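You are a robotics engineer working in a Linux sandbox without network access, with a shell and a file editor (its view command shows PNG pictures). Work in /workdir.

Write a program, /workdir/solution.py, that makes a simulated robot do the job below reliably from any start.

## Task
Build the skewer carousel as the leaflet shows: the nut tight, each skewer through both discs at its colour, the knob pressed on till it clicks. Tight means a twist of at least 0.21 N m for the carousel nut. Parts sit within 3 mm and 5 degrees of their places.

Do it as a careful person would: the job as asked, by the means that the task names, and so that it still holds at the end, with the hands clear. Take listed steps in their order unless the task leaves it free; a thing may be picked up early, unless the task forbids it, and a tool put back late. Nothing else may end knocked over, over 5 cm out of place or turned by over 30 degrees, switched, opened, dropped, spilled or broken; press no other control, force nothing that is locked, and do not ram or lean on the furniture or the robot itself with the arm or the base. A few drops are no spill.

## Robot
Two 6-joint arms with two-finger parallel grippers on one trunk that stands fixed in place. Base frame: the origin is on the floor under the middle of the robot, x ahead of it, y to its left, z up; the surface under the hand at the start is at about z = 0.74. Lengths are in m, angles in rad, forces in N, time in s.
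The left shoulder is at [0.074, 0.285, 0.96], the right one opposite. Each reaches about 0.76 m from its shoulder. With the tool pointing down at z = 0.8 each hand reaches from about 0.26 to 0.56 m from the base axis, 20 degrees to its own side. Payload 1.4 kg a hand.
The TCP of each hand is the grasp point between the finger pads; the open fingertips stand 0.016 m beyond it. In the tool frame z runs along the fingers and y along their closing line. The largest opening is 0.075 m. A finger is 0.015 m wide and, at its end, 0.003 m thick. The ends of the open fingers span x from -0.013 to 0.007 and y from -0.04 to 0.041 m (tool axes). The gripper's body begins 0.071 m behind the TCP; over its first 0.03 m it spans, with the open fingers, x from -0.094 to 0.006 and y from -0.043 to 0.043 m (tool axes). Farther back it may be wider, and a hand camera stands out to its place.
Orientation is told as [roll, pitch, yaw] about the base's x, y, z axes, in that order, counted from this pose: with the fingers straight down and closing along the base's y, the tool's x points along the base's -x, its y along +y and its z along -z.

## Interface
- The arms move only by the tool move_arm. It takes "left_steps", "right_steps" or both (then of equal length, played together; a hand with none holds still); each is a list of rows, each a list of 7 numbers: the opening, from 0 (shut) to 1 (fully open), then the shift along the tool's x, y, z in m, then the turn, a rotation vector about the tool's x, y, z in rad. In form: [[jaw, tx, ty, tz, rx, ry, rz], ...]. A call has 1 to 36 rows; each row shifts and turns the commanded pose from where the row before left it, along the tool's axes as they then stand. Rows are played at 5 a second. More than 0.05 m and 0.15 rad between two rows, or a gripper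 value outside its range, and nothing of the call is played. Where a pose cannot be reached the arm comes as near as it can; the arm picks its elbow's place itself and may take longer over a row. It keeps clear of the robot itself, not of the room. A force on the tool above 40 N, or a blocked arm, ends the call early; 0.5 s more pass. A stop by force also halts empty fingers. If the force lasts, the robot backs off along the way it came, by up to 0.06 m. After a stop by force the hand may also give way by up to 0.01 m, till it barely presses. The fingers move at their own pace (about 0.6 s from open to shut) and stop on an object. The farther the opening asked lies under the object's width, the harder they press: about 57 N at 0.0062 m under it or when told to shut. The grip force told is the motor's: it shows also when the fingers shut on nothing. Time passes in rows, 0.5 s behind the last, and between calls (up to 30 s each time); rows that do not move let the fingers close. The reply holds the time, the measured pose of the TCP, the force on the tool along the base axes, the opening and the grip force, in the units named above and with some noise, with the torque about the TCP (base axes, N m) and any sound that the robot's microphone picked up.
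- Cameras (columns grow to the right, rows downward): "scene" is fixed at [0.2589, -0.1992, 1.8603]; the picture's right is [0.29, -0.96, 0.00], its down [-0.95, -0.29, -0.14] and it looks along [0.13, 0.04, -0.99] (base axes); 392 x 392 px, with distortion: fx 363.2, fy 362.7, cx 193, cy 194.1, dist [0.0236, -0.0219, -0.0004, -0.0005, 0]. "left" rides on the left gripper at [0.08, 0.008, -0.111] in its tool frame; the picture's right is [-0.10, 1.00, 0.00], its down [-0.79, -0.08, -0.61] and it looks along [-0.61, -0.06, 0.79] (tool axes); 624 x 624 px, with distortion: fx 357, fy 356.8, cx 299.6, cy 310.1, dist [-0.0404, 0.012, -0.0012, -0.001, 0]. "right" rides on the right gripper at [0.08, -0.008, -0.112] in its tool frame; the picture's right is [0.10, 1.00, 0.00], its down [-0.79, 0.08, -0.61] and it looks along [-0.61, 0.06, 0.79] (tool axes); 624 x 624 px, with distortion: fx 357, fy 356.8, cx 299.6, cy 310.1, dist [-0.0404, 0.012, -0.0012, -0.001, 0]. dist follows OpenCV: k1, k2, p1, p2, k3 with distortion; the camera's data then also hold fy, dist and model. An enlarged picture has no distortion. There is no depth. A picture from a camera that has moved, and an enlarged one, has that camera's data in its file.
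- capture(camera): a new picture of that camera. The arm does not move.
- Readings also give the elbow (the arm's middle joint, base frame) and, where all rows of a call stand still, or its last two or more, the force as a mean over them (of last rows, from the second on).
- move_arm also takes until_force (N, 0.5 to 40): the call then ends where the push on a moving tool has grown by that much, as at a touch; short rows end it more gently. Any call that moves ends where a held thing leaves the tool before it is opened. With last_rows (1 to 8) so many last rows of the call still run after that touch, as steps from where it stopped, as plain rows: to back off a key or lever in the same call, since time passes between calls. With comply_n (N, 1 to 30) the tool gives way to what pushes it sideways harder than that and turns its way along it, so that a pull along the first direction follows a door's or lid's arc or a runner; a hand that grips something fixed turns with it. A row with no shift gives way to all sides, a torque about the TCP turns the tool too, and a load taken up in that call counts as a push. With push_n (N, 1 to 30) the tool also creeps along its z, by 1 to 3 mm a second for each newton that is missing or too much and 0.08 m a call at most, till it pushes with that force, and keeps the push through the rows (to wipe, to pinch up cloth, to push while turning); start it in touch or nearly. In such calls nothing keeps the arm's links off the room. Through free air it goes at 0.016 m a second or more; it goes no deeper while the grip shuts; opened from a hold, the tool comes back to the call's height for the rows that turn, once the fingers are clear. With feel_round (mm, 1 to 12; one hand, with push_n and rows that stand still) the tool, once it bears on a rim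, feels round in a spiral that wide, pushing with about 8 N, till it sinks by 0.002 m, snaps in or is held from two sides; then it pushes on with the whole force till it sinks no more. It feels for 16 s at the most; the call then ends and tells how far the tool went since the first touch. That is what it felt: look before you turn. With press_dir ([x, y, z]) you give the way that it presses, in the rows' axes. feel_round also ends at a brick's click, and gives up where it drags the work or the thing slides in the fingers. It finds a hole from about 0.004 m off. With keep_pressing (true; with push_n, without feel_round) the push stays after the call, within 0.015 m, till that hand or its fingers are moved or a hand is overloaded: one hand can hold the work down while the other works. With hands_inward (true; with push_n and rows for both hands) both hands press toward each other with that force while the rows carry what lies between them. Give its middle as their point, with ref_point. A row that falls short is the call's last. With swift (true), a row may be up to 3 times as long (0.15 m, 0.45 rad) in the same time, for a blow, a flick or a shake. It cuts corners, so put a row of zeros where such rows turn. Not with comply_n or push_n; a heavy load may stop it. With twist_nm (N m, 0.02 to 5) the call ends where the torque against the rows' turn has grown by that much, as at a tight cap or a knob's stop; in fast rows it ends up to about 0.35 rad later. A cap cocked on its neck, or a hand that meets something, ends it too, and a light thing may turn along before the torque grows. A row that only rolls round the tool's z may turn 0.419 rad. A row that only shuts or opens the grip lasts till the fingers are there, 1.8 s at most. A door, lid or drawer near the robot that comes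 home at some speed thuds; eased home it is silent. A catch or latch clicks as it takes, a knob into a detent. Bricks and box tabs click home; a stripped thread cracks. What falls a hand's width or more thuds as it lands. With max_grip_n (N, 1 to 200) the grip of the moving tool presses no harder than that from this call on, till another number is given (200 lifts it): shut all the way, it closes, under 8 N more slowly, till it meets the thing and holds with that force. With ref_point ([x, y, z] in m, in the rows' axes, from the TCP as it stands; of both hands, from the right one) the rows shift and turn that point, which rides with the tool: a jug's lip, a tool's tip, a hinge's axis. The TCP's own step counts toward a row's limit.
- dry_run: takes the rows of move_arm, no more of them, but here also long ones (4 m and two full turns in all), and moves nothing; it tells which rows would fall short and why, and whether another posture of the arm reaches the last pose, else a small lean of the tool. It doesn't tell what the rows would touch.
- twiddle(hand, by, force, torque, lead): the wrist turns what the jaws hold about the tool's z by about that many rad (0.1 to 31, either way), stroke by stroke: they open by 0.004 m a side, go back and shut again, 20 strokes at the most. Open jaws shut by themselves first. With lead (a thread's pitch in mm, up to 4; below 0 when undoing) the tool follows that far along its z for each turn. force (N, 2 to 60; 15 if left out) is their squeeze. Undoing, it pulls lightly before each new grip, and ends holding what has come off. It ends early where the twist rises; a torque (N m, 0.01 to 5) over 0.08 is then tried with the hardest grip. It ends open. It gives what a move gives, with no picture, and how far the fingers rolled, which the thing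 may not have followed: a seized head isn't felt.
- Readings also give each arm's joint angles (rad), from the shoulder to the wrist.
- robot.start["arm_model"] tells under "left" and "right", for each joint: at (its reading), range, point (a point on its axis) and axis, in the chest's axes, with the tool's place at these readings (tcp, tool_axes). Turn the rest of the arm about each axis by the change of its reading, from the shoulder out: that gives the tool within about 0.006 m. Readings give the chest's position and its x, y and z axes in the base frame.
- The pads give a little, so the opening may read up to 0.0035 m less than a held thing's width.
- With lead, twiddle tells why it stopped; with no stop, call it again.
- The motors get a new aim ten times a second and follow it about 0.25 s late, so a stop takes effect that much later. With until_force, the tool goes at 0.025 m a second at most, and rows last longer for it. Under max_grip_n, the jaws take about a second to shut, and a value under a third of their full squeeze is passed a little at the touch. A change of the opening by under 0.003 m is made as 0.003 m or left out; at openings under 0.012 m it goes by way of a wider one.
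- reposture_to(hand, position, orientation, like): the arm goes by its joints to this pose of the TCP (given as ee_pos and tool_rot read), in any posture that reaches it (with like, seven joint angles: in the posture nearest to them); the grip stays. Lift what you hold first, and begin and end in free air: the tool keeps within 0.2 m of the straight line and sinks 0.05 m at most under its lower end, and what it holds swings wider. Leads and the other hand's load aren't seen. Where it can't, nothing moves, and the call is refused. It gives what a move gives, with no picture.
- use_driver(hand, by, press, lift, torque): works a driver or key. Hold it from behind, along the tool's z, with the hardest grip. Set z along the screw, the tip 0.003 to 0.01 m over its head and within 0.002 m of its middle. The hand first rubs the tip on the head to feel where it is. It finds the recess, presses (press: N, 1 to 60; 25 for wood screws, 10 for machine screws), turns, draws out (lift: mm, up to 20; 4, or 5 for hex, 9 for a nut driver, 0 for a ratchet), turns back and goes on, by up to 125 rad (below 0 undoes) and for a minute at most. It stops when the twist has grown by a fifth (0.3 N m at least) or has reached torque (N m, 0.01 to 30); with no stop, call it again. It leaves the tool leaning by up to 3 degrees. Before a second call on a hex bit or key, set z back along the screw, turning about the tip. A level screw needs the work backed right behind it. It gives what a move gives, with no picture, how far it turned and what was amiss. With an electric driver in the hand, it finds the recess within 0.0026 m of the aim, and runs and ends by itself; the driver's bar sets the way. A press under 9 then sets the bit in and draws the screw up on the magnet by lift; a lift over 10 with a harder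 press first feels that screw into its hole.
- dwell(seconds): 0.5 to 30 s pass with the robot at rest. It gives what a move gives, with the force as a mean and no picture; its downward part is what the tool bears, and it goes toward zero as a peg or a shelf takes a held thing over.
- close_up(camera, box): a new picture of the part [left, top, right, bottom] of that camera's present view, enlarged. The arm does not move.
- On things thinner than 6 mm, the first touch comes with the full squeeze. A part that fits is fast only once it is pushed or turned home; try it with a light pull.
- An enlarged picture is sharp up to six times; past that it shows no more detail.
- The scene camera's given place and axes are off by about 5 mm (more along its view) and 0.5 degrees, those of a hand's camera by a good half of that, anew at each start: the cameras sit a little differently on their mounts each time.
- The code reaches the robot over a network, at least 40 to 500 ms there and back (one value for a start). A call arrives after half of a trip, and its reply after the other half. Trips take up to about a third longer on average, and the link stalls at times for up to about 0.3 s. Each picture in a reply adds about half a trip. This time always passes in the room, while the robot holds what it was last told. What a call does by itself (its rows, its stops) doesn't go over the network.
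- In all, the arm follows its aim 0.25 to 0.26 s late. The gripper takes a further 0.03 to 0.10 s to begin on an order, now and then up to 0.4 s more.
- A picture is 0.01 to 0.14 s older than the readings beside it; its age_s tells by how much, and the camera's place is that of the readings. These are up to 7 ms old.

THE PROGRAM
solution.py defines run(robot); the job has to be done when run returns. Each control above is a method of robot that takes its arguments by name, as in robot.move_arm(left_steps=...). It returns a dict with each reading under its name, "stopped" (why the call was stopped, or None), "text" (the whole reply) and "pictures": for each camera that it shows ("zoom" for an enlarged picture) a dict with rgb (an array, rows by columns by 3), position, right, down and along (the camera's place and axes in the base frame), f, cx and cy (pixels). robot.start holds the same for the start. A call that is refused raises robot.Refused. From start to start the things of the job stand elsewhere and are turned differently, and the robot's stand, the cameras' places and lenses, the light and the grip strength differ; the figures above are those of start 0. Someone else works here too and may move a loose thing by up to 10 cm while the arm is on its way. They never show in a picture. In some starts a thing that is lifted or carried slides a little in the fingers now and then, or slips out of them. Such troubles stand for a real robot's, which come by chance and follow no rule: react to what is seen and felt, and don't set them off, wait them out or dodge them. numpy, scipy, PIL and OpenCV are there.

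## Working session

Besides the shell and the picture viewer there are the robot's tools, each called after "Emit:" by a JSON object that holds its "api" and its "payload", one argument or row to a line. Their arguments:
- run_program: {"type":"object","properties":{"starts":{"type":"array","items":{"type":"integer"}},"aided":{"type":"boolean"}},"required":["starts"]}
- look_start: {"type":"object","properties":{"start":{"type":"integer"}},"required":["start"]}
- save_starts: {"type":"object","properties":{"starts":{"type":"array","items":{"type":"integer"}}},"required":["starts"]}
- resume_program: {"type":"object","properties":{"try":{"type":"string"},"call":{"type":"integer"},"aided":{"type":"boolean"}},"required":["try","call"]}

Start 0 reads:
clock: 0.0
left_ee_pos: [0.2727, 0.0275, 0.9857]
left_tool_rot: [0.0, -0.005, -0.005]
left_ft_force: [-0.2, 0.1, -0.2]
left_ft_torque: [-0.01, -0.01, 0.01]
left_finger_gap: 0.0751
left_grasp_force: 0.0
left_joint angles: [0.817, 0.398, 0.0, 1.321, 1.417, 1.576, 0.812]
left_elbow: [0.1439, 0.211, 1.2028]
right_ee_pos: [0.3382, -0.2041, 0.9856]
right_tool_rot: [0.007, -0.004, 0.005]
right_ft_force: [-0.1, 0.7, 0.0]
right_ft_torque: [0.02, 0.01, -0.02]
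right_finger_gap: 0.0751
right_grasp_force: 0.1
right_joint angles: [0.286, 0.241, 0.0, 1.532, 1.363, 1.566, 0.283]
right_elbow: [0.14, -0.276, 1.2158]
chest position: [-0.0001, 0.0, 0.9601]
chest axes: [[1.0, 0.0, 0.0], [0.0, 1.0, 0.0], [0.0, 0.0, 1.0]]
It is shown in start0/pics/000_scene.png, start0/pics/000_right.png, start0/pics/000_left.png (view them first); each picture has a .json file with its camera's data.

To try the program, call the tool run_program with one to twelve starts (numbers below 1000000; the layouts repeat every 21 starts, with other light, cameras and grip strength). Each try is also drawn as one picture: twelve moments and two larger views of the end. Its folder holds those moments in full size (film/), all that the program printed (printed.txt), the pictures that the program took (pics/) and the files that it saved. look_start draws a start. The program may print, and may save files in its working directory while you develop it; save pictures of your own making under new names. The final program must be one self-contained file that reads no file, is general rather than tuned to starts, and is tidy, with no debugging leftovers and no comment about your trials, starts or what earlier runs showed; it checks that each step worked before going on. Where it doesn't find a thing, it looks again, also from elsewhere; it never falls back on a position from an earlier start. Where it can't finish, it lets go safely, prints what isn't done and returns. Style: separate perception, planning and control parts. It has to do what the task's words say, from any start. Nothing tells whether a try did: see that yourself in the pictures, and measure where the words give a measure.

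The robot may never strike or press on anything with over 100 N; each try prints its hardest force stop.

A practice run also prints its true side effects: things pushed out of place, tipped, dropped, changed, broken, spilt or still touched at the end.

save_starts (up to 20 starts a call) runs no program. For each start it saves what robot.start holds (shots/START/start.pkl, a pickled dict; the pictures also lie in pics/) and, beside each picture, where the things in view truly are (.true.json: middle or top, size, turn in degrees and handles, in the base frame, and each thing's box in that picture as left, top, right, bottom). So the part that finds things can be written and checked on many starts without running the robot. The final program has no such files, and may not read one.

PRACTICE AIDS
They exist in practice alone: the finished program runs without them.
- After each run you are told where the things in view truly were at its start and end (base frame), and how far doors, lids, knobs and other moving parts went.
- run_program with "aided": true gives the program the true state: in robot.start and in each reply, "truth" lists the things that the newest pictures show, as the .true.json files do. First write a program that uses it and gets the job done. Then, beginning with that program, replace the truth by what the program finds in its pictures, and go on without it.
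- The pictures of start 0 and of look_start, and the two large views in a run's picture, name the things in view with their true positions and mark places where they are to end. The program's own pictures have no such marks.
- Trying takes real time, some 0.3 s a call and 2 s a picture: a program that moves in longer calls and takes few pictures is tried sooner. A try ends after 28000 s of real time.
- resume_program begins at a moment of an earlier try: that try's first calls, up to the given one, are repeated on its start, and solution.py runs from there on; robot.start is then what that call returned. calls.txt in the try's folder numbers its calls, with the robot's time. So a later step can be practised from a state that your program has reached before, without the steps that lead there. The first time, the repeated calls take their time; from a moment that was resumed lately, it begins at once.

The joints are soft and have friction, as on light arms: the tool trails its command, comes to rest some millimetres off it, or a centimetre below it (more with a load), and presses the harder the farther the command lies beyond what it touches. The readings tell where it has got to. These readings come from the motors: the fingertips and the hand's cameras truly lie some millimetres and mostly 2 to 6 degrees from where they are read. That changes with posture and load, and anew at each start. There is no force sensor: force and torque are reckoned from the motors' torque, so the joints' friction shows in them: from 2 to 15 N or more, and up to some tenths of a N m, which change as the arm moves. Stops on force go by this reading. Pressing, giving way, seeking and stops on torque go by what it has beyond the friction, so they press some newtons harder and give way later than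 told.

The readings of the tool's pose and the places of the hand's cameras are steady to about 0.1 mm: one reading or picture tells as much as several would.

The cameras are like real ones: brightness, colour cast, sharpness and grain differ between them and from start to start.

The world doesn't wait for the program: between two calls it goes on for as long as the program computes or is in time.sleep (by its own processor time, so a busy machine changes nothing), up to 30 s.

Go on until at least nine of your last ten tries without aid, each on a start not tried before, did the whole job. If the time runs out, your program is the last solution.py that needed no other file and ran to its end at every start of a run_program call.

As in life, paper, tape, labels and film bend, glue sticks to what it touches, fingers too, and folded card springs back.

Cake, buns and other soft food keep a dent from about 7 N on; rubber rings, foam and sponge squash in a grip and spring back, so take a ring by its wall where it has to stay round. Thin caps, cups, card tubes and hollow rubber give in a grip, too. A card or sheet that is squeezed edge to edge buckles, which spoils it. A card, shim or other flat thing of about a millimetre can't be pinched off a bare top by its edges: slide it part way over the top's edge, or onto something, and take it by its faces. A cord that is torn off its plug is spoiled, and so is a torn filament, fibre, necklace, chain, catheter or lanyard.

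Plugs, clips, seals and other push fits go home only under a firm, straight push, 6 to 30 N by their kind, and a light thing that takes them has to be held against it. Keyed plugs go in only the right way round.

```bash
cd /workdir; ls -laR . | head -50; cat start0/pics/*.json; nproc; free -g; python3 -c "import cv2, scipy, numpy; print(cv2.__version__, scipy.__version__, numpy.__version__)"; pip list 2>/dev/null
```

```text
.:
total 16
drwxr-xr-x  4 agent agent 4096 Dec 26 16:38 .
drwxr-xr-x 22 root  root  4096 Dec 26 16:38 ..
drwxr-xr-x  2 agent agent 4096 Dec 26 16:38 pics
drwxr-xr-x  3 agent agent 4096 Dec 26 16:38 start0

./pics:
total 8
drwxr-xr-x 2 agent agent 4096 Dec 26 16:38 .
drwxr-xr-x 4 agent agent 4096 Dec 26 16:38 ..

./start0:
total 12
drwxr-xr-x 3 agent agent 4096 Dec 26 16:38 .
drwxr-xr-x 4 agent agent 4096 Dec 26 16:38 ..
drwxr-xr-x 2 agent agent 4096 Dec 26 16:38 pics

./start0/pics:
total 1252
drwxr-xr-x 2 agent agent   4096 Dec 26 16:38 .
drwxr-xr-x 3 agent agent   4096 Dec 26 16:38 ..
-rw-r--r-- 1 agent agent    276 Jan  1  1970 000_left.json
-rw-r--r-- 1 agent agent 517615 Jan  1  1970 000_left.png
-rw-r--r-- 1 agent agent    277 Jan  1  1970 000_right.json
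-rw-r--r-- 1 agent agent 483236 Jan  1  1970 000_right.png
-rw-r--r-- 1 agent agent    279 Jan  1  1970 000_scene.json
-rw-r--r-- 1 agent agent 254080 Jan  1  1970 000_scene.png
{"position": [0.1923, 0.0357, 1.0954], "right": [0.1033, 0.9947, 0.0018], "down": [0.7834, -0.0825, 0.616], "along": [0.6128, -0.0622, -0.7878], "f": 357.0, "cx": 299.6, "cy": 310.1, "fy": 356.8, "dist": [-0.0404, 0.012, -0.0012, -0.001, 0], "model": "radial", "age_s": 0.125}{"position": [0.2572, -0.2129, 1.0964], "right": [-0.1024, 0.9947, 0.0074], "down": [0.7847, 0.0763, 0.6151], "along": [0.6113, 0.0688, -0.7884], "f": 357.0, "cx": 299.6, "cy": 310.1, "fy": 356.8, "dist": [-0.0404, 0.012, -0.0012, -0.001, 0], "model": "radial", "age_s": 0.117}{"position": [0.2589, -0.1992, 1.8603], "right": [0.2926, -0.9562, 0.0], "down": [-0.9474, -0.2899, -0.1356], "along": [0.1297, 0.0397, -0.9908], "f": 363.2, "cx": 193.0, "cy": 194.1, "fy": 362.7, "dist": [0.0236, -0.0219, -0.0004, -0.0005, 0], "model": "radial", "age_s": 0.101}2
               total        used        free      shared  buff/cache   available
Mem:               3           0           3           0           0           3
Swap:              0           0           0
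4.12.0 1.16.1 2.3.5
```

View /workdir/start0/pics/000_scene.png

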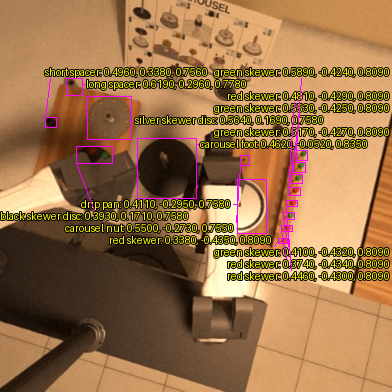

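View /workdir/start0/pics/000_right.png

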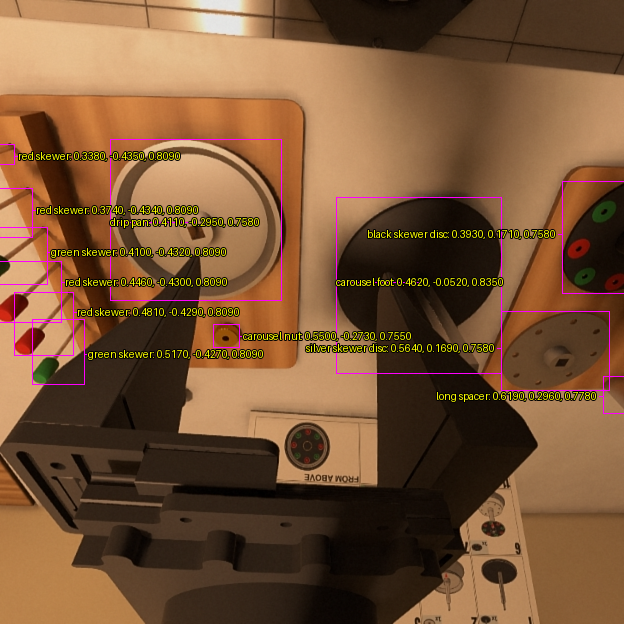

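View /workdir/start0/pics/000_left.png

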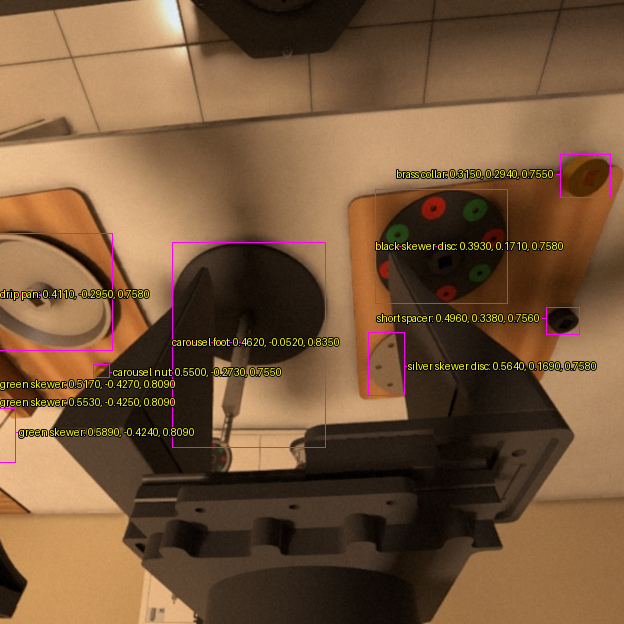

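Emit:
{"api": "save_starts", "payload": {
  "starts": [0,1,2,3,4,5,6,7,8,9,10,11,12,13,14,15,16,17,18,19]
}}

```text
shots/0: start.pkl, pics/000_scene.true.json, pics/000_right.true.json, pics/000_left.true.json
shots/1: start.pkl, pics/000_scene.true.json, pics/000_right.true.json, pics/000_left.true.json
shots/2: start.pkl, pics/000_scene.true.json, pics/000_right.true.json, pics/000_left.true.json
shots/3: start.pkl, pics/000_scene.true.json, pics/000_right.true.json, pics/000_left.true.json
shots/4: start.pkl, pics/000_scene.true.json, pics/000_right.true.json, pics/000_left.true.json
shots/5: start.pkl, pics/000_scene.true.json, pics/000_right.true.json, pics/000_left.true.json
shots/6: start.pkl, pics/000_scene.true.json, pics/000_right.true.json, pics/000_left.true.json
shots/7: start.pkl, pics/000_scene.true.json, pics/000_right.true.json, pics/000_left.true.json
shots/8: start.pkl, pics/000_scene.true.json, pics/000_right.true.json, pics/000_left.true.json
shots/9: start.pkl, pics/000_scene.true.json, pics/000_right.true.json, pics/000_left.true.json
shots/10: start.pkl, pics/000_scene.true.json, pics/000_right.true.json, pics/000_left.true.json
shots/11: start.pkl, pics/000_scene.true.json, pics/000_right.true.json, pics/000_left.true.json
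shots/12: start.pkl, pics/000_scene.true.json, pics/000_right.true.json, pics/000_left.true.json
shots/13: start.pkl, pics/000_scene.true.json, pics/000_right.true.json, pics/000_left.true.json
shots/14: start.pkl, pics/000_scene.true.json, pics/000_right.true.json, pics/000_left.true.json
shots/15: start.pkl, pics/000_scene.true.json, pics/000_right.true.json, pics/000_left.true.json
shots/16: start.pkl, pics/000_scene.true.json, pics/000_right.true.json, pics/000_left.true.json
shots/17: start.pkl, pics/000_scene.true.json, pics/000_right.true.json, pics/000_left.true.json
shots/18: start.pkl, pics/000_scene.true.json, pics/000_right.true.json, pics/000_left.true.json
shots/19: start.pkl, pics/000_scene.true.json, pics/000_right.true.json, pics/000_left.true.json
```

Emit:
{"api": "look_start", "payload": {
  "start": 1
}}

```text
clock: 0.0
left_ee_pos: [0.2679, 0.0593, 0.9854]
left_tool_rot: [0.0, -0.007, -0.004]
left_ft_force: [-0.7, 0.4, -0.3]
left_ft_torque: [-0.04, -0.05, -0.01]
left_finger_gap: 0.075
left_grasp_force: 0.1
left_joint angles: [0.766, 0.29, 0.0, 1.47, 1.377, 1.576, 0.761]
left_elbow: [0.129, 0.234, 1.2129]
right_ee_pos: [0.2389, -0.4857, 1.0047]
right_tool_rot: [-0.009, 0.002, -0.005]
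right_ft_force: [1.0, 0.0, 1.0]
right_ft_torque: [0.0, 0.01, 0.02]
right_finger_gap: 0.075
right_grasp_force: 0.0
right_joint angles: [-0.691, 0.068, 0.0, 1.658, 1.412, 1.58, -0.686]
right_elbow: [0.0889, -0.3242, 1.223]
chest position: [-0.0, 0.0001, 0.9601]
chest axes: [[1.0, 0.0, 0.0], [0.0, 1.0, 0.0], [0.0, 0.0, 1.0]]
pictures: runs/002_start1/pics/000_scene.png, runs/002_start1/pics/000_right.png, runs/002_start1/pics/000_left.png
```

```bash
cd /workdir; ls shots/0 shots/0/pics; cat shots/0/pics/000_scene.true.json | python3 -m json.tool --compact; python3 - <<'E'
import pickle
d=pickle.load(open('shots/0/start.pkl','rb'))
for k,v in d.items():
    if k=='pictures':
        for c,p in v.items():
            print(c,{a:(b if a!='rgb' else b.shape) for a,b in p.items()})
    else: print(k,v)
E
```

```text
shots/0:
pics
start.pkl

shots/0/pics:
000_left.json
000_left.png
000_left.true.json
000_right.json
000_right.png
000_right.true.json
000_scene.json
000_scene.png
000_scene.true.json
{"time_s":0.0,"things":[{"name":"carousel foot","centre":[0.462,-0.052,0.835],"size":[0.188,0.188,0.19],"yaw":-88.0,"tilt":0,"foot_top_z":[0.74,0.93],"box":[137,138,196,198]},{"name":"drip pan","centre":[0.411,-0.295,0.758],"size":[0.166,0.166,0.02],"yaw":16.0,"tilt":0,"foot_top_z":[0.748,0.768],"box":[237,179,266,233]},{"name":"short spacer","centre":[0.496,0.338,0.756],"size":[0.03,0.03,0.016],"yaw":-105.0,"tilt":0,"foot_top_z":[0.748,0.764],"box":[45,117,56,127]},{"name":"silver skewer disc","centre":[0.564,0.169,0.758],"size":[0.14,0.14,0.02],"yaw":-86.0,"tilt":0,"foot_top_z":[0.748,0.768],"box":[87,96,131,139]},{"name":"long spacer","centre":[0.619,0.296,0.778],"size":[0.028,0.028,0.06],"yaw":-16.0,"tilt":0,"foot_top_z":[0.748,0.808],"box":[66,78,82,95]},{"name":"black skewer disc","centre":[0.393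,0.171,0.758],"size":[0.14,0.14,0.02],"yaw":16.0,"tilt":0,"foot_top_z":[0.748,0.768],"box":[76,146,112,163]},{"name":"brass collar","centre":[0.315,0.294,0.755],"size":[0.036,0.036,0.014],"yaw":178.0,"tilt":0,"foot_top_z":[0.748,0.762]},{"name":"red skewer","centre":[0.338,-0.435,0.809],"size":[0.015,0.015,0.122],"yaw":-87.0,"tilt":1,"foot_top_z":[0.748,0.87],"box":[278,238,288,243]},{"name":"green skewer","centre":[0.41,-0.432,0.809],"size":[0.015,0.015,0.122],"yaw":-87.0,"tilt":1,"foot_top_z":[0.748,0.87],"box":[283,212,294,219]},{"name":"red skewer","centre":[0.374,-0.434,0.809],"size":[0.015,0.015,0.122],"yaw":-87.0,"tilt":1,"foot_top_z":[0.748,0.87],"box":[281,225,292,231]},{"name":"green skewer","centre":[0.517,-0.427,0.809],"size":[0.015,0.015,0.122],"yaw":-87.0,"tilt":1,"foot_top_z":[0.748,0.87],"box":[291,174,302,183]},{"name":"red skewer","centre":[0.446,-0.43,0.809],"size":[0.015,0.015,0.122],"yaw":-87.0,"tilt":1,"foot_top_z":[0.748,0.87],"box":[286,200,297,206]},{"name":"green skewer","centre":[0.553,-0.425,0.809],"size":[0.015,0.015,0.122],"yaw":-87.0,"tilt":1,"foot_top_z":[0.748,0.87],"box":[293,162,305,172]},{"name":"red skewer","centre":[0.481,-0.429,0.809],"size":[0.015,0.015,0.122],"yaw":-87.0,"tilt":1,"foot_top_z":[0.748,0.87],"box":[288,187,300,195]},{"name":"green skewer","centre":[0.589,-0.424,0.809],"size":[0.015,0.015,0.122],"yaw":-87.0,"tilt":1,"foot_top_z":[0.748,0.87],"box":[296,150,307,160]},{"name":"carousel nut","centre":[0.55,-0.273,0.755],"size":[0.03,0.03,0.015],"yaw":122.0,"tilt":0,"foot_top_z":[0.748,0.763],"box":[240,155,249,165]}]}
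stopped None
text clock: 0.0
left_ee_pos: [0.2727, 0.0275, 0.9857]
left_tool_rot: [0.0, -0.005, -0.005]
left_ft_force: [-0.2, 0.1, -0.2]
left_ft_torque: [-0.01, -0.01, 0.01]
left_finger_gap: 0.0751
left_grasp_force: 0.0
left_joint angles: [0.817, 0.398, 0.0, 1.321, 1.417, 1.576, 0.812]
left_elbow: [0.1439, 0.211, 1.2028]
right_ee_pos: [0.3382, -0.2041, 0.9856]
right_tool_rot: [0.007, -0.004, 0.005]
right_ft_force: [-0.1, 0.7, 0.0]
right_ft_torque: [0.02, 0.01, -0.02]
right_finger_gap: 0.0751
right_grasp_force: 0.1
right_joint angles: [0.286, 0.241, 0.0, 1.532, 1.363, 1.566, 0.283]
right_elbow: [0.14, -0.276, 1.2158]
chest position: [-0.0001, 0.0, 0.9601]
chest axes: [[1.0, 0.0, 0.0], [0.0, 1.0, 0.0], [0.0, 0.0, 1.0]]
clock 0.0
left_ee_pos [0.2727, 0.0275, 0.9857]
left_tool_rot [0.0, -0.005, -0.005]
left_ft_force [-0.2, 0.1, -0.2]
left_ft_torque [-0.01, -0.01, 0.01]
left_finger_gap 0.0751
left_grasp_force 0.0
left_joint angles [0.817, 0.398, 0.0, 1.321, 1.417, 1.576, 0.812]
left_elbow [0.1439, 0.211, 1.2028]
right_ee_pos [0.3382, -0.2041, 0.9856]
right_tool_rot [0.007, -0.004, 0.005]
right_ft_force [-0.1, 0.7, 0.0]
right_ft_torque [0.02, 0.01, -0.02]
right_finger_gap 0.0751
right_grasp_force 0.1
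right_joint angles [0.286, 0.241, 0.0, 1.532, 1.363, 1.566, 0.283]
right_elbow [0.14, -0.276, 1.2158]
chest position [-0.0001, 0.0, 0.9601]
chest axes [[1.0, 0.0, 0.0], [0.0, 1.0, 0.0], [0.0, 0.0, 1.0]]
scene {'position': array([ 0.2589, -0.1992,  1.8603]), 'right': array([ 0.2926, -0.9562,  0.    ]), 'down': array([-0.9474, -0.2899, -0.1356]), 'along': array([ 0.1297,  0.0397, -0.9908]), 'f': 363.2, 'cx': 193.0, 'cy': 194.1, 'fy': 362.7, 'dist': array([ 0.0236, -0.0219, -0.0004, -0.0005,  0.    ]), 'model': 'radial', 'age_s': 0.101, 'rgb': (392, 392, 3)}
right {'position': array([ 0.2572, -0.2129,  1.0964]), 'right': array([-0.1024,  0.9947,  0.0074]), 'down': array([0.7847, 0.0763, 0.6151]), 'along': array([ 0.6113,  0.0688, -0.7884]), 'f': 357.0, 'cx': 299.6, 'cy': 310.1, 'fy': 356.8, 'dist': array([-0.0404,  0.012 , -0.0012, -0.001 ,  0.    ]), 'model': 'radial', 'age_s': 0.117, 'rgb': (624, 624, 3)}
left {'position': array([0.1923, 0.0357, 1.0954]), 'right': array([0.1033, 0.9947, 0.0018]), 'down': array([ 0.7834, -0.0825,  0.616 ]), 'along': array([ 0.6128, -0.0622, -0.7878]), 'f': 357.0, 'cx': 299.6, 'cy': 310.1, 'fy': 356.8, 'dist': array([-0.0404,  0.012 , -0.0012, -0.001 ,  0.    ]), 'model': 'radial', 'age_s': 0.125, 'rgb': (624, 624, 3)}
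arm_model {'left': {'at': [0.81734, 0.39881, 0.0, 1.32174, 1.41773, 1.57551, 0.81193], 'range': [[-2.58309, 3.01942], [-1.53589, 2.05949], [0.0, 0.0], [0.03491, 3.05433], [-1.53589, 1.53589], [0.03491, 3.10669], [-2.05949, 2.05949]], 'point': [[0.06, 0.3, -0.0409], [0.0737, 0.2854, 0.0], [0.0737, 0.2854, 0.0], [0.1438, 0.2106, 0.2433], [0.3156, 0.0274, 0.2661], [0.3429, -0.0016, 0.1922], [0.316, 0.0273, 0.1568]], 'axis': [[0.0, 0.0, -1.0], [0.7293, 0.6841, 0.0], [0.0, 0.0, 0.0], [0.7293, 0.6841, 0.0], [0.7293, 0.6841, 0.0], [0.6841, -0.7293, 0.0034], [-0.0058, -0.0007, 1.0]], 'slides': [False, False, False, False, False, False, False], 'tcp': [0.2728, 0.0276, 0.0256], 'tool_axes': [[-1.0, 0.0054, -0.0058], [0.0054, 1.0, 0.0008], [0.0058, 0.0007, -1.0]]}, 'right': {'at': [0.28693, 0.24103, 0.0, 1.5317, 1.36345, 1.56469, 0.28187], 'range': [[-2.58309, 3.01942], [-1.53589, 2.05949], [0.0, 0.0], [0.03491, 3.05433], [-1.53589, 1.53589], [0.03491, 3.10669], [-2.05949, 2.05949]], 'point': [[0.06, -0.3, -0.0409], [0.0792, -0.2943, 0.0], [0.0792, -0.2943, 0.0], [0.1396, -0.2765, 0.2564], [0.3814, -0.2052, 0.266], [0.4196, -0.1939, 0.1922], [0.3819, -0.2048, 0.1567]], 'axis': [[0.0, 0.0, 1.0], [-0.283, 0.9591, 0.0], [0.0, 0.0, 0.0], [-0.283, 0.9591, 0.0], [-0.283, 0.9591, 0.0], [-0.9591, -0.283, -0.0054], [0.0035, 0.0074, -1.0]], 'slides': [False, False, False, False, False, False, False], 'tcp': [0.3383, -0.2041, 0.0256], 'tool_axes': [[-1.0, -0.005, -0.0035], [-0.005, 1.0, 0.0073], [0.0035, 0.0074, -1.0]]}}
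```

```bash
cd /workdir; python3 - <<'E'
import pickle,cv2,numpy as np
ims=[]
for s in range(20):
    d=pickle.load(open(f'shots/{s}/start.pkl','rb'))
    im=d['pictures']['scene']['rgb'][:,:,::-1].copy()
    im=cv2.resize(im,(392,392))
    cv2.putText(im,str(s),(5,20),0,0.7,(0,255,255),2)
    ims.append(im)
cv2.imwrite('pics/scenes.png',np.vstack([np.hstack(ims[i*5:i*5+5]) for i in range(4)]))
E
```

```text
(no output)
```

View /workdir/pics/scenes.png

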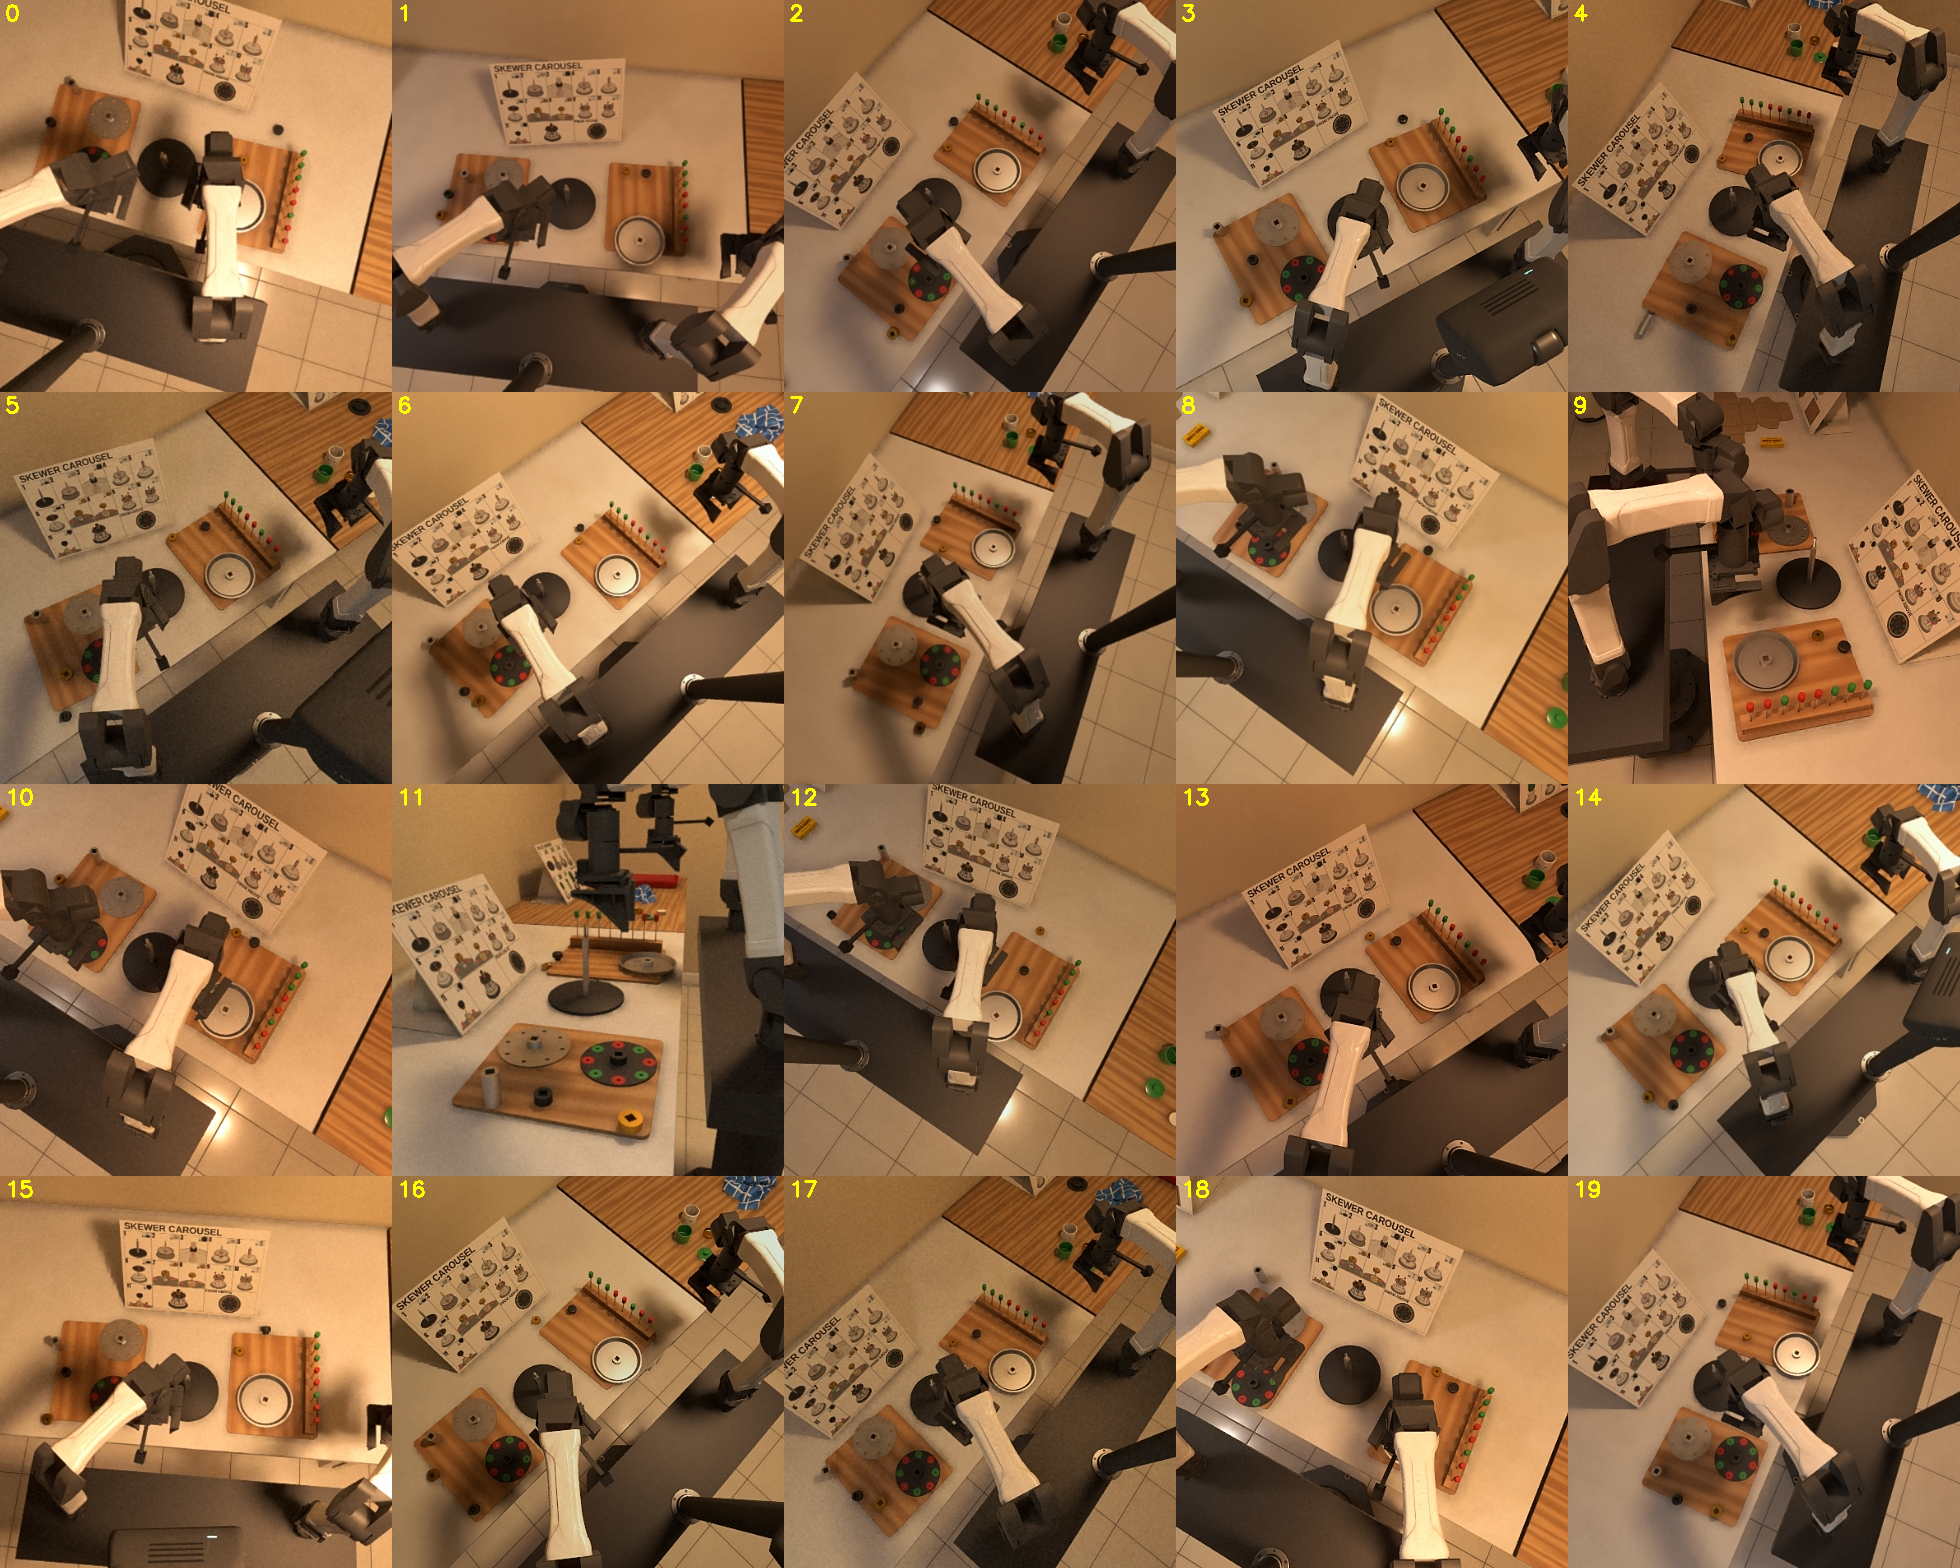

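```bash
cd /workdir; python3 - <<'E'
import pickle,json,numpy as np
for s in range(20):
    d=pickle.load(open(f'shots/{s}/start.pkl','rb'))
    T={}
    for c in ['scene','left','right']:
        for t in json.load(open(f'shots/{s}/pics/000_{c}.true.json'))['things']:
            T[(t['name'],tuple(t['centre']))]=t
    print('---',s,d['left_ee_pos'],d['right_ee_pos'],d['pictures']['scene']['position'],d['pictures']['scene']['along'],d['chest position'])
    sk=[]
    for k,t in sorted(T.items()):
        if 'skewer' in t['name'] and 'disc' not in t['name']:
            sk.append((t['centre'][0],t['centre'][1],t['name'][0]))
        else: print('   ',t['name'],t['centre'],t['size'] if s==0 or 'knob' in t['name'] else '',t['yaw'],t['tilt'],t['foot_top_z'], {k:v for k,v in t.items() if k not in ['name','centre','size','yaw','tilt','foot_top_z','box']} or '')
    sk.sort()
    print('    sk',''.join(x[2] for x in sk),sk[0][:2],sk[-1][:2])
E
```

```text
--- 0 [0.2727, 0.0275, 0.9857] [0.3382, -0.2041, 0.9856] [ 0.2589 -0.1992  1.8603] [ 0.1297  0.0397 -0.9908] [-0.0001, 0.0, 0.9601]
    black skewer disc [0.393, 0.171, 0.758] [0.14, 0.14, 0.02] 16.0 0 [0.748, 0.768] 
    brass collar [0.315, 0.294, 0.755] [0.036, 0.036, 0.014] 178.0 0 [0.748, 0.762] 
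    carousel foot [0.462, -0.052, 0.835] [0.188, 0.188, 0.19] -88.0 0 [0.74, 0.93] 
    carousel nut [0.55, -0.273, 0.755] [0.03, 0.03, 0.015] 122.0 0 [0.748, 0.763] 
    drip pan [0.411, -0.295, 0.758] [0.166, 0.166, 0.02] 16.0 0 [0.748, 0.768] 
    long spacer [0.619, 0.296, 0.778] [0.028, 0.028, 0.06] -16.0 0 [0.748, 0.808] 
    short spacer [0.496, 0.338, 0.756] [0.03, 0.03, 0.016] -105.0 0 [0.748, 0.764] 
    silver skewer disc [0.564, 0.169, 0.758] [0.14, 0.14, 0.02] -86.0 0 [0.748, 0.768] 
    sk rrgrrggg (0.338, -0.435) (0.589, -0.424)
--- 1 [0.2679, 0.0593, 0.9854] [0.2389, -0.4857, 1.0047] [ 0.1436 -0.1103  1.8576] [ 0.3008  0.0328 -0.9531] [-0.0, 0.0001, 0.9601]
    black skewer disc [0.366, 0.214, 0.758]  -89.0 0 [0.748, 0.768] 
    brass collar [0.368, 0.404, 0.753]  22.0 23 [0.738, 0.769] 
    carousel foot [0.459, -0.022, 0.835]  -177.0 0 [0.74, 0.93] 
    carousel nut [0.595, -0.211, 0.755]  -72.0 0 [0.748, 0.763] 
    drip pan [0.352, -0.272, 0.758]  -104.0 0 [0.748, 0.768] 
    long spacer [0.508, 0.336, 0.778]  -56.0 0 [0.748, 0.808] 
    short spacer [0.444, 0.395, 0.756]  172.0 0 [0.748, 0.764] 
    silver skewer disc [0.532, 0.218, 0.758]  -89.0 0 [0.748, 0.768] 
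    sk rrgrrggg (0.349, -0.397) (0.601, -0.39)
--- 2 [0.3112, 0.2451, 1.0212] [0.2847, -0.4225, 0.9851] [0.2166 0.2663 1.8726] [ 0.158  -0.2142 -0.9639] [-0.0001, 0.0, 0.9599]
    black skewer disc [0.359, 0.342, 0.758]  -91.0 0 [0.748, 0.768] 
    brass collar [0.348, 0.536, 0.752]  47.0 18 [0.738, 0.767] 
    carousel foot [0.505, 0.136, 0.835]  6.0 0 [0.74, 0.93] 
    carousel nut [0.591, -0.054, 0.755]  143.0 0 [0.748, 0.763] 
    drip pan [0.399, -0.089, 0.758]  -90.0 0 [0.748, 0.768] 
    long spacer [0.6, 0.441, 0.778]  -131.0 0 [0.748, 0.808] 
    short spacer [0.379, 0.47, 0.756]  173.0 0 [0.748, 0.764] 
    silver skewer disc [0.525, 0.34, 0.758]  -91.0 0 [0.748, 0.768] 
    sk rrgrrggg (0.337, -0.237) (0.589, -0.235)
--- 3 [0.2679, 0.0614, 0.9856] [0.2443, -0.4808, 0.9847] [0.0077 0.1953 2.1392] [ 0.3337 -0.1799 -0.9254] [-0.0001, 0.0001, 0.96]
    black skewer disc [0.352, 0.225, 0.758]  -177.0 0 [0.748, 0.768] 
    brass collar [0.372, 0.398, 0.755]  -39.0 0 [0.748, 0.762] 
    carousel foot [0.435, 0.004, 0.835]  -85.0 0 [0.74, 0.93] 
    carousel nut [0.622, -0.215, 0.755]  -1.0 0 [0.748, 0.763] 
    drip pan [0.436, -0.227, 0.758]  117.0 0 [0.748, 0.768] 
    long spacer [0.597, 0.381, 0.778]  112.0 0 [0.748, 0.808] 
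    short spacer [0.473, 0.334, 0.756]  177.0 0 [0.748, 0.764] 
    silver skewer disc [0.543, 0.226, 0.758]  -87.0 0 [0.748, 0.768] 
    sk rrgrrggg (0.344, -0.364) (0.596, -0.377)
--- 4 [0.2642, 0.0752, 0.9851] [0.2388, -0.4848, 0.9842] [0.243  0.3392 1.8259] [ 0.1391 -0.3734 -0.9172] [0.0, 0.0001, 0.9602]
    black skewer disc [0.359, 0.222, 0.758]  58.0 0 [0.748, 0.768] 
    brass collar [0.327, 0.371, 0.755]  137.0 0 [0.748, 0.762] 
    carousel foot [0.476, -0.012, 0.835]  -86.0 0 [0.74, 0.93] 
    carousel nut [0.598, -0.181, 0.755]  2.0 0 [0.748, 0.763] 
    drip pan [0.394, -0.255, 0.758]  -85.0 0 [0.748, 0.768] 
    long spacer [0.59, 0.428, 0.754]  177.0 90 [0.737, 0.77] 
    short spacer [0.477, 0.34, 0.756]  -90.0 0 [0.748, 0.764] 
    silver skewer disc [0.544, 0.207, 0.758]  -94.0 0 [0.748, 0.768] 
    sk rrgrrggg (0.343, -0.407) (0.594, -0.387)
--- 5 [0.3046, 0.1362, 0.9857] [0.2528, -0.4725, 0.9842] [0.0894 0.1617 1.8256] [ 0.3044 -0.216  -0.9277] [-0.0001, 0.0001, 0.96]
    black skewer disc [0.38, 0.267, 0.758]  -99.0 0 [0.748, 0.768] 
    brass collar [0.407, 0.379, 0.755]  97.0 0 [0.748, 0.762] 
    carousel foot [0.472, 0.022, 0.835]  -89.0 0 [0.74, 0.93] 
    carousel nut [0.614, -0.137, 0.755]  27.0 0 [0.748, 0.763] 
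    drip pan [0.384, -0.214, 0.758]  -6.0 0 [0.748, 0.768] 
    long spacer [0.602, 0.36, 0.778]  53.0 0 [0.748, 0.808] 
    short spacer [0.305, 0.438, 0.748]  68.0 0 [0.74, 0.756] 
    silver skewer disc [0.544, 0.242, 0.758]  -99.0 0 [0.748, 0.768] 
    sk rrgrrggg (0.345, -0.354) (0.596, -0.348)
--- 6 [0.3451, 0.2548, 0.9856] [0.2841, -0.4239, 0.9841] [0.1668 0.2526 1.8635] [ 0.2389 -0.2092 -0.9482] [-0.0, -0.0001, 0.96]
    black skewer disc [0.394, 0.388, 0.758]  11.0 0 [0.748, 0.768] 
    brass collar [0.371, 0.531, 0.755]  -9.0 0 [0.748, 0.762] 
    carousel foot [0.512, 0.146, 0.835]  -85.0 0 [0.74, 0.93] 
    carousel nut [0.595, -0.091, 0.755]  69.0 0 [0.748, 0.763] 
    drip pan [0.394, -0.108, 0.758]  -88.0 0 [0.748, 0.768] 
    long spacer [0.621, 0.53, 0.778]  -178.0 0 [0.748, 0.808] 
    short spacer [0.427, 0.551, 0.756]  27.0 0 [0.748, 0.764] 
    silver skewer disc [0.564, 0.384, 0.758]  -85.0 0 [0.748, 0.768] 
    sk rrgrrggg (0.337, -0.257) (0.589, -0.247)
--- 7 [0.3141, 0.1167, 0.9856] [0.2551, -0.4678, 0.9854] [0.2237 0.3045 1.8229] [ 0.1436 -0.3216 -0.9359] [-0.0, -0.0002, 0.9599]
    black skewer disc [0.372, 0.248, 0.758]  -90.0 0 [0.748, 0.768] 
    brass collar [0.346, 0.447, 0.751]  -115.0 15 [0.738, 0.764] 
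    carousel foot [0.529, 0.033, 0.835]  176.0 0 [0.74, 0.93] 
    carousel nut [0.555, -0.151, 0.755]  -13.0 0 [0.748, 0.763] 
    drip pan [0.379, -0.23, 0.758]  176.0 0 [0.748, 0.768] 
    long spacer [0.609, 0.382, 0.778]  -157.0 0 [0.748, 0.808] 
    short spacer [0.388, 0.381, 0.756]  154.0 0 [0.748, 0.764] 
    silver skewer disc [0.538, 0.247, 0.758]  -90.0 0 [0.748, 0.768] 
    sk rrgrrggg (0.348, -0.344) (0.599, -0.367)
--- 8 [0.2702, 0.049, 1.0149] [0.3396, -0.2013, 0.9857] [ 0.1468 -0.3295  1.8029] [ 0.218   0.1453 -0.9651] [-0.0001, 0.0, 0.96]
    black skewer disc [0.31, 0.173, 0.758]  -86.0 0 [0.748, 0.768] 
    brass collar [0.406, 0.35, 0.755]  56.0 0 [0.748, 0.762] 
    carousel foot [0.43, -0.055, 0.835]  -86.0 0 [0.74, 0.93] 
    carousel nut [0.523, -0.216, 0.755]  32.0 0 [0.748, 0.763] 
    drip pan [0.362, -0.292, 0.758]  -169.0 0 [0.748, 0.768] 
    long spacer [0.544, 0.312, 0.778]  51.0 0 [0.748, 0.808] 
    short spacer [0.315, 0.297, 0.756]  145.0 0 [0.748, 0.764] 
    silver skewer disc [0.476, 0.183, 0.758]  -86.0 0 [0.748, 0.768] 
    sk rrgrrggg (0.29, -0.429) (0.542, -0.429)
--- 9 [0.2652, 0.0687, 0.9855] [0.2901, -0.1649, 0.9857] [ 0.3184 -0.6734  1.6249] [ 0.0878  0.6086 -0.7886] [-0.0, 0.0002, 0.9599]
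    black skewer disc [0.368, 0.209, 0.758]  -90.0 0 [0.748, 0.768] 
    brass collar [0.309, 0.369, 0.755]  -108.0 0 [0.748, 0.762] 
    carousel foot [0.554, -0.007, 0.835]  82.0 0 [0.74, 0.93] 
    carousel nut [0.538, -0.192, 0.755]  -87.0 0 [0.748, 0.763] 
    drip pan [0.393, -0.243, 0.758]  -87.0 0 [0.748, 0.768] 
    long spacer [0.559, 0.33, 0.778]  138.0 0 [0.748, 0.808] 
    short spacer [0.466, 0.403, 0.753]  -163.0 23 [0.738, 0.768] 
    silver skewer disc [0.534, 0.209, 0.758]  -90.0 0 [0.748, 0.768] 
    sk rrgrrggg (0.338, -0.393) (0.589, -0.38)
--- 10 [0.2692, 0.0528, 0.9853] [0.3174, -0.2357, 0.9853] [ 0.1972 -0.3397  1.7927] [ 0.2266  0.1378 -0.9642] [0.0, -0.0002, 0.9601]
    black skewer disc [0.365, 0.147, 0.758]  -153.0 0 [0.748, 0.768] 
    brass collar [0.492, 0.332, 0.752]  -143.0 17 [0.738, 0.766] 
    carousel foot [0.424, -0.067, 0.835]  91.0 0 [0.74, 0.93] 
    carousel nut [0.63, -0.229, 0.755]  3.0 0 [0.748, 0.763] 
    drip pan [0.409, -0.322, 0.758]  -171.0 0 [0.748, 0.768] 
    long spacer [0.609, 0.268, 0.778]  -148.0 0 [0.748, 0.808] 
    short spacer [0.392, 0.29, 0.756]  37.0 0 [0.748, 0.764] 
    silver skewer disc [0.547, 0.135, 0.758]  -91.0 0 [0.748, 0.768] 
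    sk rrgrrggg (0.352, -0.439) (0.604, -0.441)
--- 11 [0.3146, 0.1148, 0.9855] [0.2399, -0.4835, 1.0056] [0.2233 0.8761 1.1822] [ 0.2061 -0.897  -0.3911] [0.0, -0.0, 0.9598]
    black skewer disc [0.308, 0.247, 0.758]  9.0 0 [0.748, 0.768] 
    brass collar [0.266, 0.4, 0.755]  41.0 0 [0.748, 0.762] 
    carousel foot [0.43, -0.02, 0.835]  -89.0 0 [0.74, 0.93] 
    carousel nut [0.585, -0.186, 0.749]  112.0 13 [0.738, 0.761] 
    drip pan [0.3, -0.247, 0.758]  -88.0 0 [0.748, 0.768] 
    long spacer [0.485, 0.397, 0.778]  -61.0 0 [0.748, 0.808] 
    short spacer [0.408, 0.376, 0.756]  -76.0 0 [0.748, 0.764] 
    silver skewer disc [0.475, 0.229, 0.758]  -91.0 0 [0.748, 0.768] 
    sk rrgrrggg (0.29, -0.379) (0.542, -0.379)
--- 12 [0.264, 0.0687, 0.9858] [0.2912, -0.1642, 0.9856] [ 0.1074 -0.32    1.8427] [ 0.2209  0.1399 -0.9652] [-0.0, 0.0, 0.9601]
    black skewer disc [0.332, 0.204, 0.758]  -90.0 0 [0.748, 0.768] 
    brass collar [0.443, 0.397, 0.753]  21.0 19 [0.738, 0.767] 
    carousel foot [0.409, -0.012, 0.835]  -87.0 0 [0.74, 0.93] 
    carousel nut [0.617, -0.253, 0.747]  102.0 0 [0.74, 0.755] 
    drip pan [0.281, -0.279, 0.758]  65.0 0 [0.748, 0.768] 
    long spacer [0.568, 0.373, 0.778]  -122.0 0 [0.748, 0.808] 
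    short spacer [0.28, 0.395, 0.754]  -169.0 27 [0.739, 0.769] 
    silver skewer disc [0.498, 0.204, 0.758]  -90.0 0 [0.748, 0.768] 
    sk rrgrrggg (0.283, -0.409) (0.535, -0.41)
--- 13 [0.2666, 0.0639, 0.9855] [0.2375, -0.4864, 0.9844] [0.1479 0.1355 1.8185] [ 0.316  -0.2014 -0.9271] [0.0, -0.0001, 0.96]
    black skewer disc [0.375, 0.195, 0.758]  -86.0 0 [0.748, 0.768] 
    brass collar [0.306, 0.299, 0.755]  -37.0 0 [0.748, 0.762] 
    carousel foot [0.494, -0.009, 0.835]  -91.0 0 [0.74, 0.93] 
    carousel nut [0.638, -0.179, 0.747]  -7.0 0 [0.74, 0.755] 
    drip pan [0.369, -0.25, 0.758]  -110.0 0 [0.748, 0.768] 
    long spacer [0.59, 0.375, 0.778]  -21.0 0 [0.748, 0.808] 
    short spacer [0.465, 0.395, 0.753]  114.0 23 [0.738, 0.768] 
    silver skewer disc [0.54, 0.207, 0.758]  -86.0 0 [0.748, 0.768] 
    sk rrgrrggg (0.334, -0.385) (0.586, -0.376)
--- 14 [0.2888, 0.1684, 0.9858] [0.2863, -0.42, 0.9824] [0.047  0.3608 2.1742] [ 0.2382 -0.2286 -0.9439] [0.0, -0.0001, 0.9601]
    black skewer disc [0.382, 0.354, 0.758]  -90.0 0 [0.748, 0.768] 
    brass collar [0.367, 0.542, 0.754]  33.0 27 [0.737, 0.772] 
    carousel foot [0.502, 0.141, 0.835]  7.0 0 [0.74, 0.93] 
    carousel nut [0.572, -0.057, 0.755]  1.0 0 [0.748, 0.763] 
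    drip pan [0.389, -0.091, 0.758]  -85.0 0 [0.748, 0.768] 
    long spacer [0.592, 0.495, 0.778]  -105.0 0 [0.748, 0.808] 
    short spacer [0.296, 0.502, 0.753]  77.0 23 [0.739, 0.768] 
    silver skewer disc [0.555, 0.363, 0.758]  -162.0 0 [0.748, 0.768] 
    sk rrgrrggg (0.339, -0.243) (0.59, -0.22)
--- 15 [0.2553, 0.0953, 1.0275] [0.2605, -0.462, 0.9841] [ 0.0568 -0.0075  2.2028] [ 0.2813  0.0237 -0.9593] [0.0002, 0.0001, 0.9598]
    black skewer disc [0.382, 0.259, 0.758]  -89.0 0 [0.748, 0.768] 
    brass collar [0.302, 0.444, 0.753]  167.0 21 [0.737, 0.768] 
    carousel foot [0.423, 0.035, 0.835]  -178.0 0 [0.74, 0.93] 
    carousel nut [0.558, -0.114, 0.755]  -131.0 0 [0.748, 0.763] 
    drip pan [0.41, -0.198, 0.758]  166.0 0 [0.748, 0.768] 
    long spacer [0.531, 0.442, 0.778]  125.0 0 [0.748, 0.808] 
    short spacer [0.451, 0.41, 0.756]  -6.0 0 [0.748, 0.764] 
    silver skewer disc [0.569, 0.256, 0.758]  -107.0 0 [0.748, 0.768] 
    sk rrgrrggg (0.34, -0.329) (0.592, -0.329)
--- 16 [0.2502, 0.1092, 1.0215] [0.2624, -0.4628, 0.9849] [0.1818 0.1653 1.8377] [ 0.2321 -0.232  -0.9446] [-0.0001, -0.0, 0.9601]
    black skewer disc [0.404, 0.265, 0.758]  -91.0 0 [0.748, 0.768] 
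    brass collar [0.525, 0.453, 0.753]  -3.0 22 [0.74, 0.767] 
    carousel foot [0.489, 0.046, 0.835]  -92.0 0 [0.74, 0.93] 
    carousel nut [0.693, -0.114, 0.747]  98.0 0 [0.74, 0.755] 
    drip pan [0.391, -0.205, 0.758]  7.0 0 [0.748, 0.768] 
    long spacer [0.602, 0.378, 0.778]  -67.0 0 [0.748, 0.808] 
    short spacer [0.364, 0.427, 0.756]  3.0 0 [0.748, 0.764] 
    silver skewer disc [0.57, 0.261, 0.758]  -91.0 0 [0.748, 0.768] 
    sk rrgrrggg (0.387, -0.344) (0.639, -0.329)
--- 17 [0.2786, 0.1834, 1.0188] [0.2847, -0.4241, 0.9835] [0.1739 0.332  1.8509] [ 0.2369 -0.2857 -0.9286] [0.0001, 0.0001, 0.9599]
    black skewer disc [0.376, 0.367, 0.758]  -94.0 0 [0.748, 0.768] 
    brass collar [0.402, 0.502, 0.755]  -94.0 0 [0.748, 0.762] 
    carousel foot [0.492, 0.147, 0.835]  180.0 0 [0.74, 0.93] 
    carousel nut [0.589, -0.047, 0.755]  66.0 0 [0.748, 0.763] 
    drip pan [0.357, -0.097, 0.758]  83.0 0 [0.748, 0.768] 
    long spacer [0.582, 0.533, 0.778]  -24.0 0 [0.748, 0.808] 
    short spacer [0.47, 0.533, 0.756]  42.0 0 [0.748, 0.764] 
    silver skewer disc [0.561, 0.376, 0.758]  -164.0 0 [0.748, 0.768] 
    sk rrgrrggg (0.358, -0.261) (0.61, -0.25)
--- 18 [0.3318, 0.2165, 0.9854] [0.3077, -0.1317, 0.9857] [ 0.2212 -0.1255  1.8577] [ 0.2607  0.141  -0.9551] [0.0001, -0.0001, 0.9601]
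    black skewer disc [0.321, 0.323, 0.758]  173.0 0 [0.748, 0.768] 
    brass collar [0.296, 0.501, 0.755]  -129.0 0 [0.748, 0.762] 
    carousel foot [0.484, 0.088, 0.835]  -13.0 0 [0.74, 0.93] 
    carousel nut [0.612, -0.141, 0.755]  -147.0 0 [0.748, 0.763] 
    drip pan [0.399, -0.155, 0.758]  -87.0 0 [0.748, 0.768] 
    long spacer [0.635, 0.5, 0.77]  8.0 0 [0.74, 0.8] 
    short spacer [0.393, 0.441, 0.756]  -42.0 0 [0.748, 0.764] 
    silver skewer disc [0.541, 0.358, 0.758]  71.0 0 [0.748, 0.768] 
    sk rrgrrggg (0.345, -0.306) (0.596, -0.291)
--- 19 [0.3053, 0.1379, 0.9852] [0.2579, -0.4632, 0.9851] [0.2439 0.3028 1.8038] [ 0.1406 -0.3215 -0.9364] [0.0002, 0.0001, 0.96]
    black skewer disc [0.36, 0.25, 0.758]  -88.0 0 [0.748, 0.768] 
    brass collar [0.347, 0.411, 0.755]  -34.0 0 [0.748, 0.762] 
    carousel foot [0.517, 0.051, 0.835]  -91.0 0 [0.74, 0.93] 
    carousel nut [0.51, -0.15, 0.755]  -112.0 0 [0.748, 0.763] 
    drip pan [0.321, -0.158, 0.758]  -1.0 0 [0.748, 0.768] 
    long spacer [0.553, 0.382, 0.778]  -179.0 0 [0.748, 0.808] 
    short spacer [0.469, 0.432, 0.756]  -69.0 0 [0.748, 0.764] 
    silver skewer disc [0.526, 0.254, 0.758]  -88.0 0 [0.748, 0.768] 
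    sk rrgrrggg (0.334, -0.327) (0.585, -0.319)
```

```bash
cd /workdir; cat > solution.py <<'E'
import numpy as np, cv2
def run(robot):
    p=robot.start['pictures']['scene']
    r=robot.close_up(camera='scene',box=[110,35,270,150])
    print(r['text']); print({k:v for k,v in r['pictures']['zoom'].items() if k!='rgb'}, r['pictures']['zoom']['rgb'].shape)
    r=robot.close_up(camera='scene',box=[115,45,190,120])
    r=robot.close_up(camera='scene',box=[185,45,260,120])
    r=robot.close_up(camera='scene',box=[120,85,190,150])
    r=robot.close_up(camera='scene',box=[180,85,250,150])
    print([a for a in dir(robot) if not a.startswith('__')])
E
```

```text
(no output)
```

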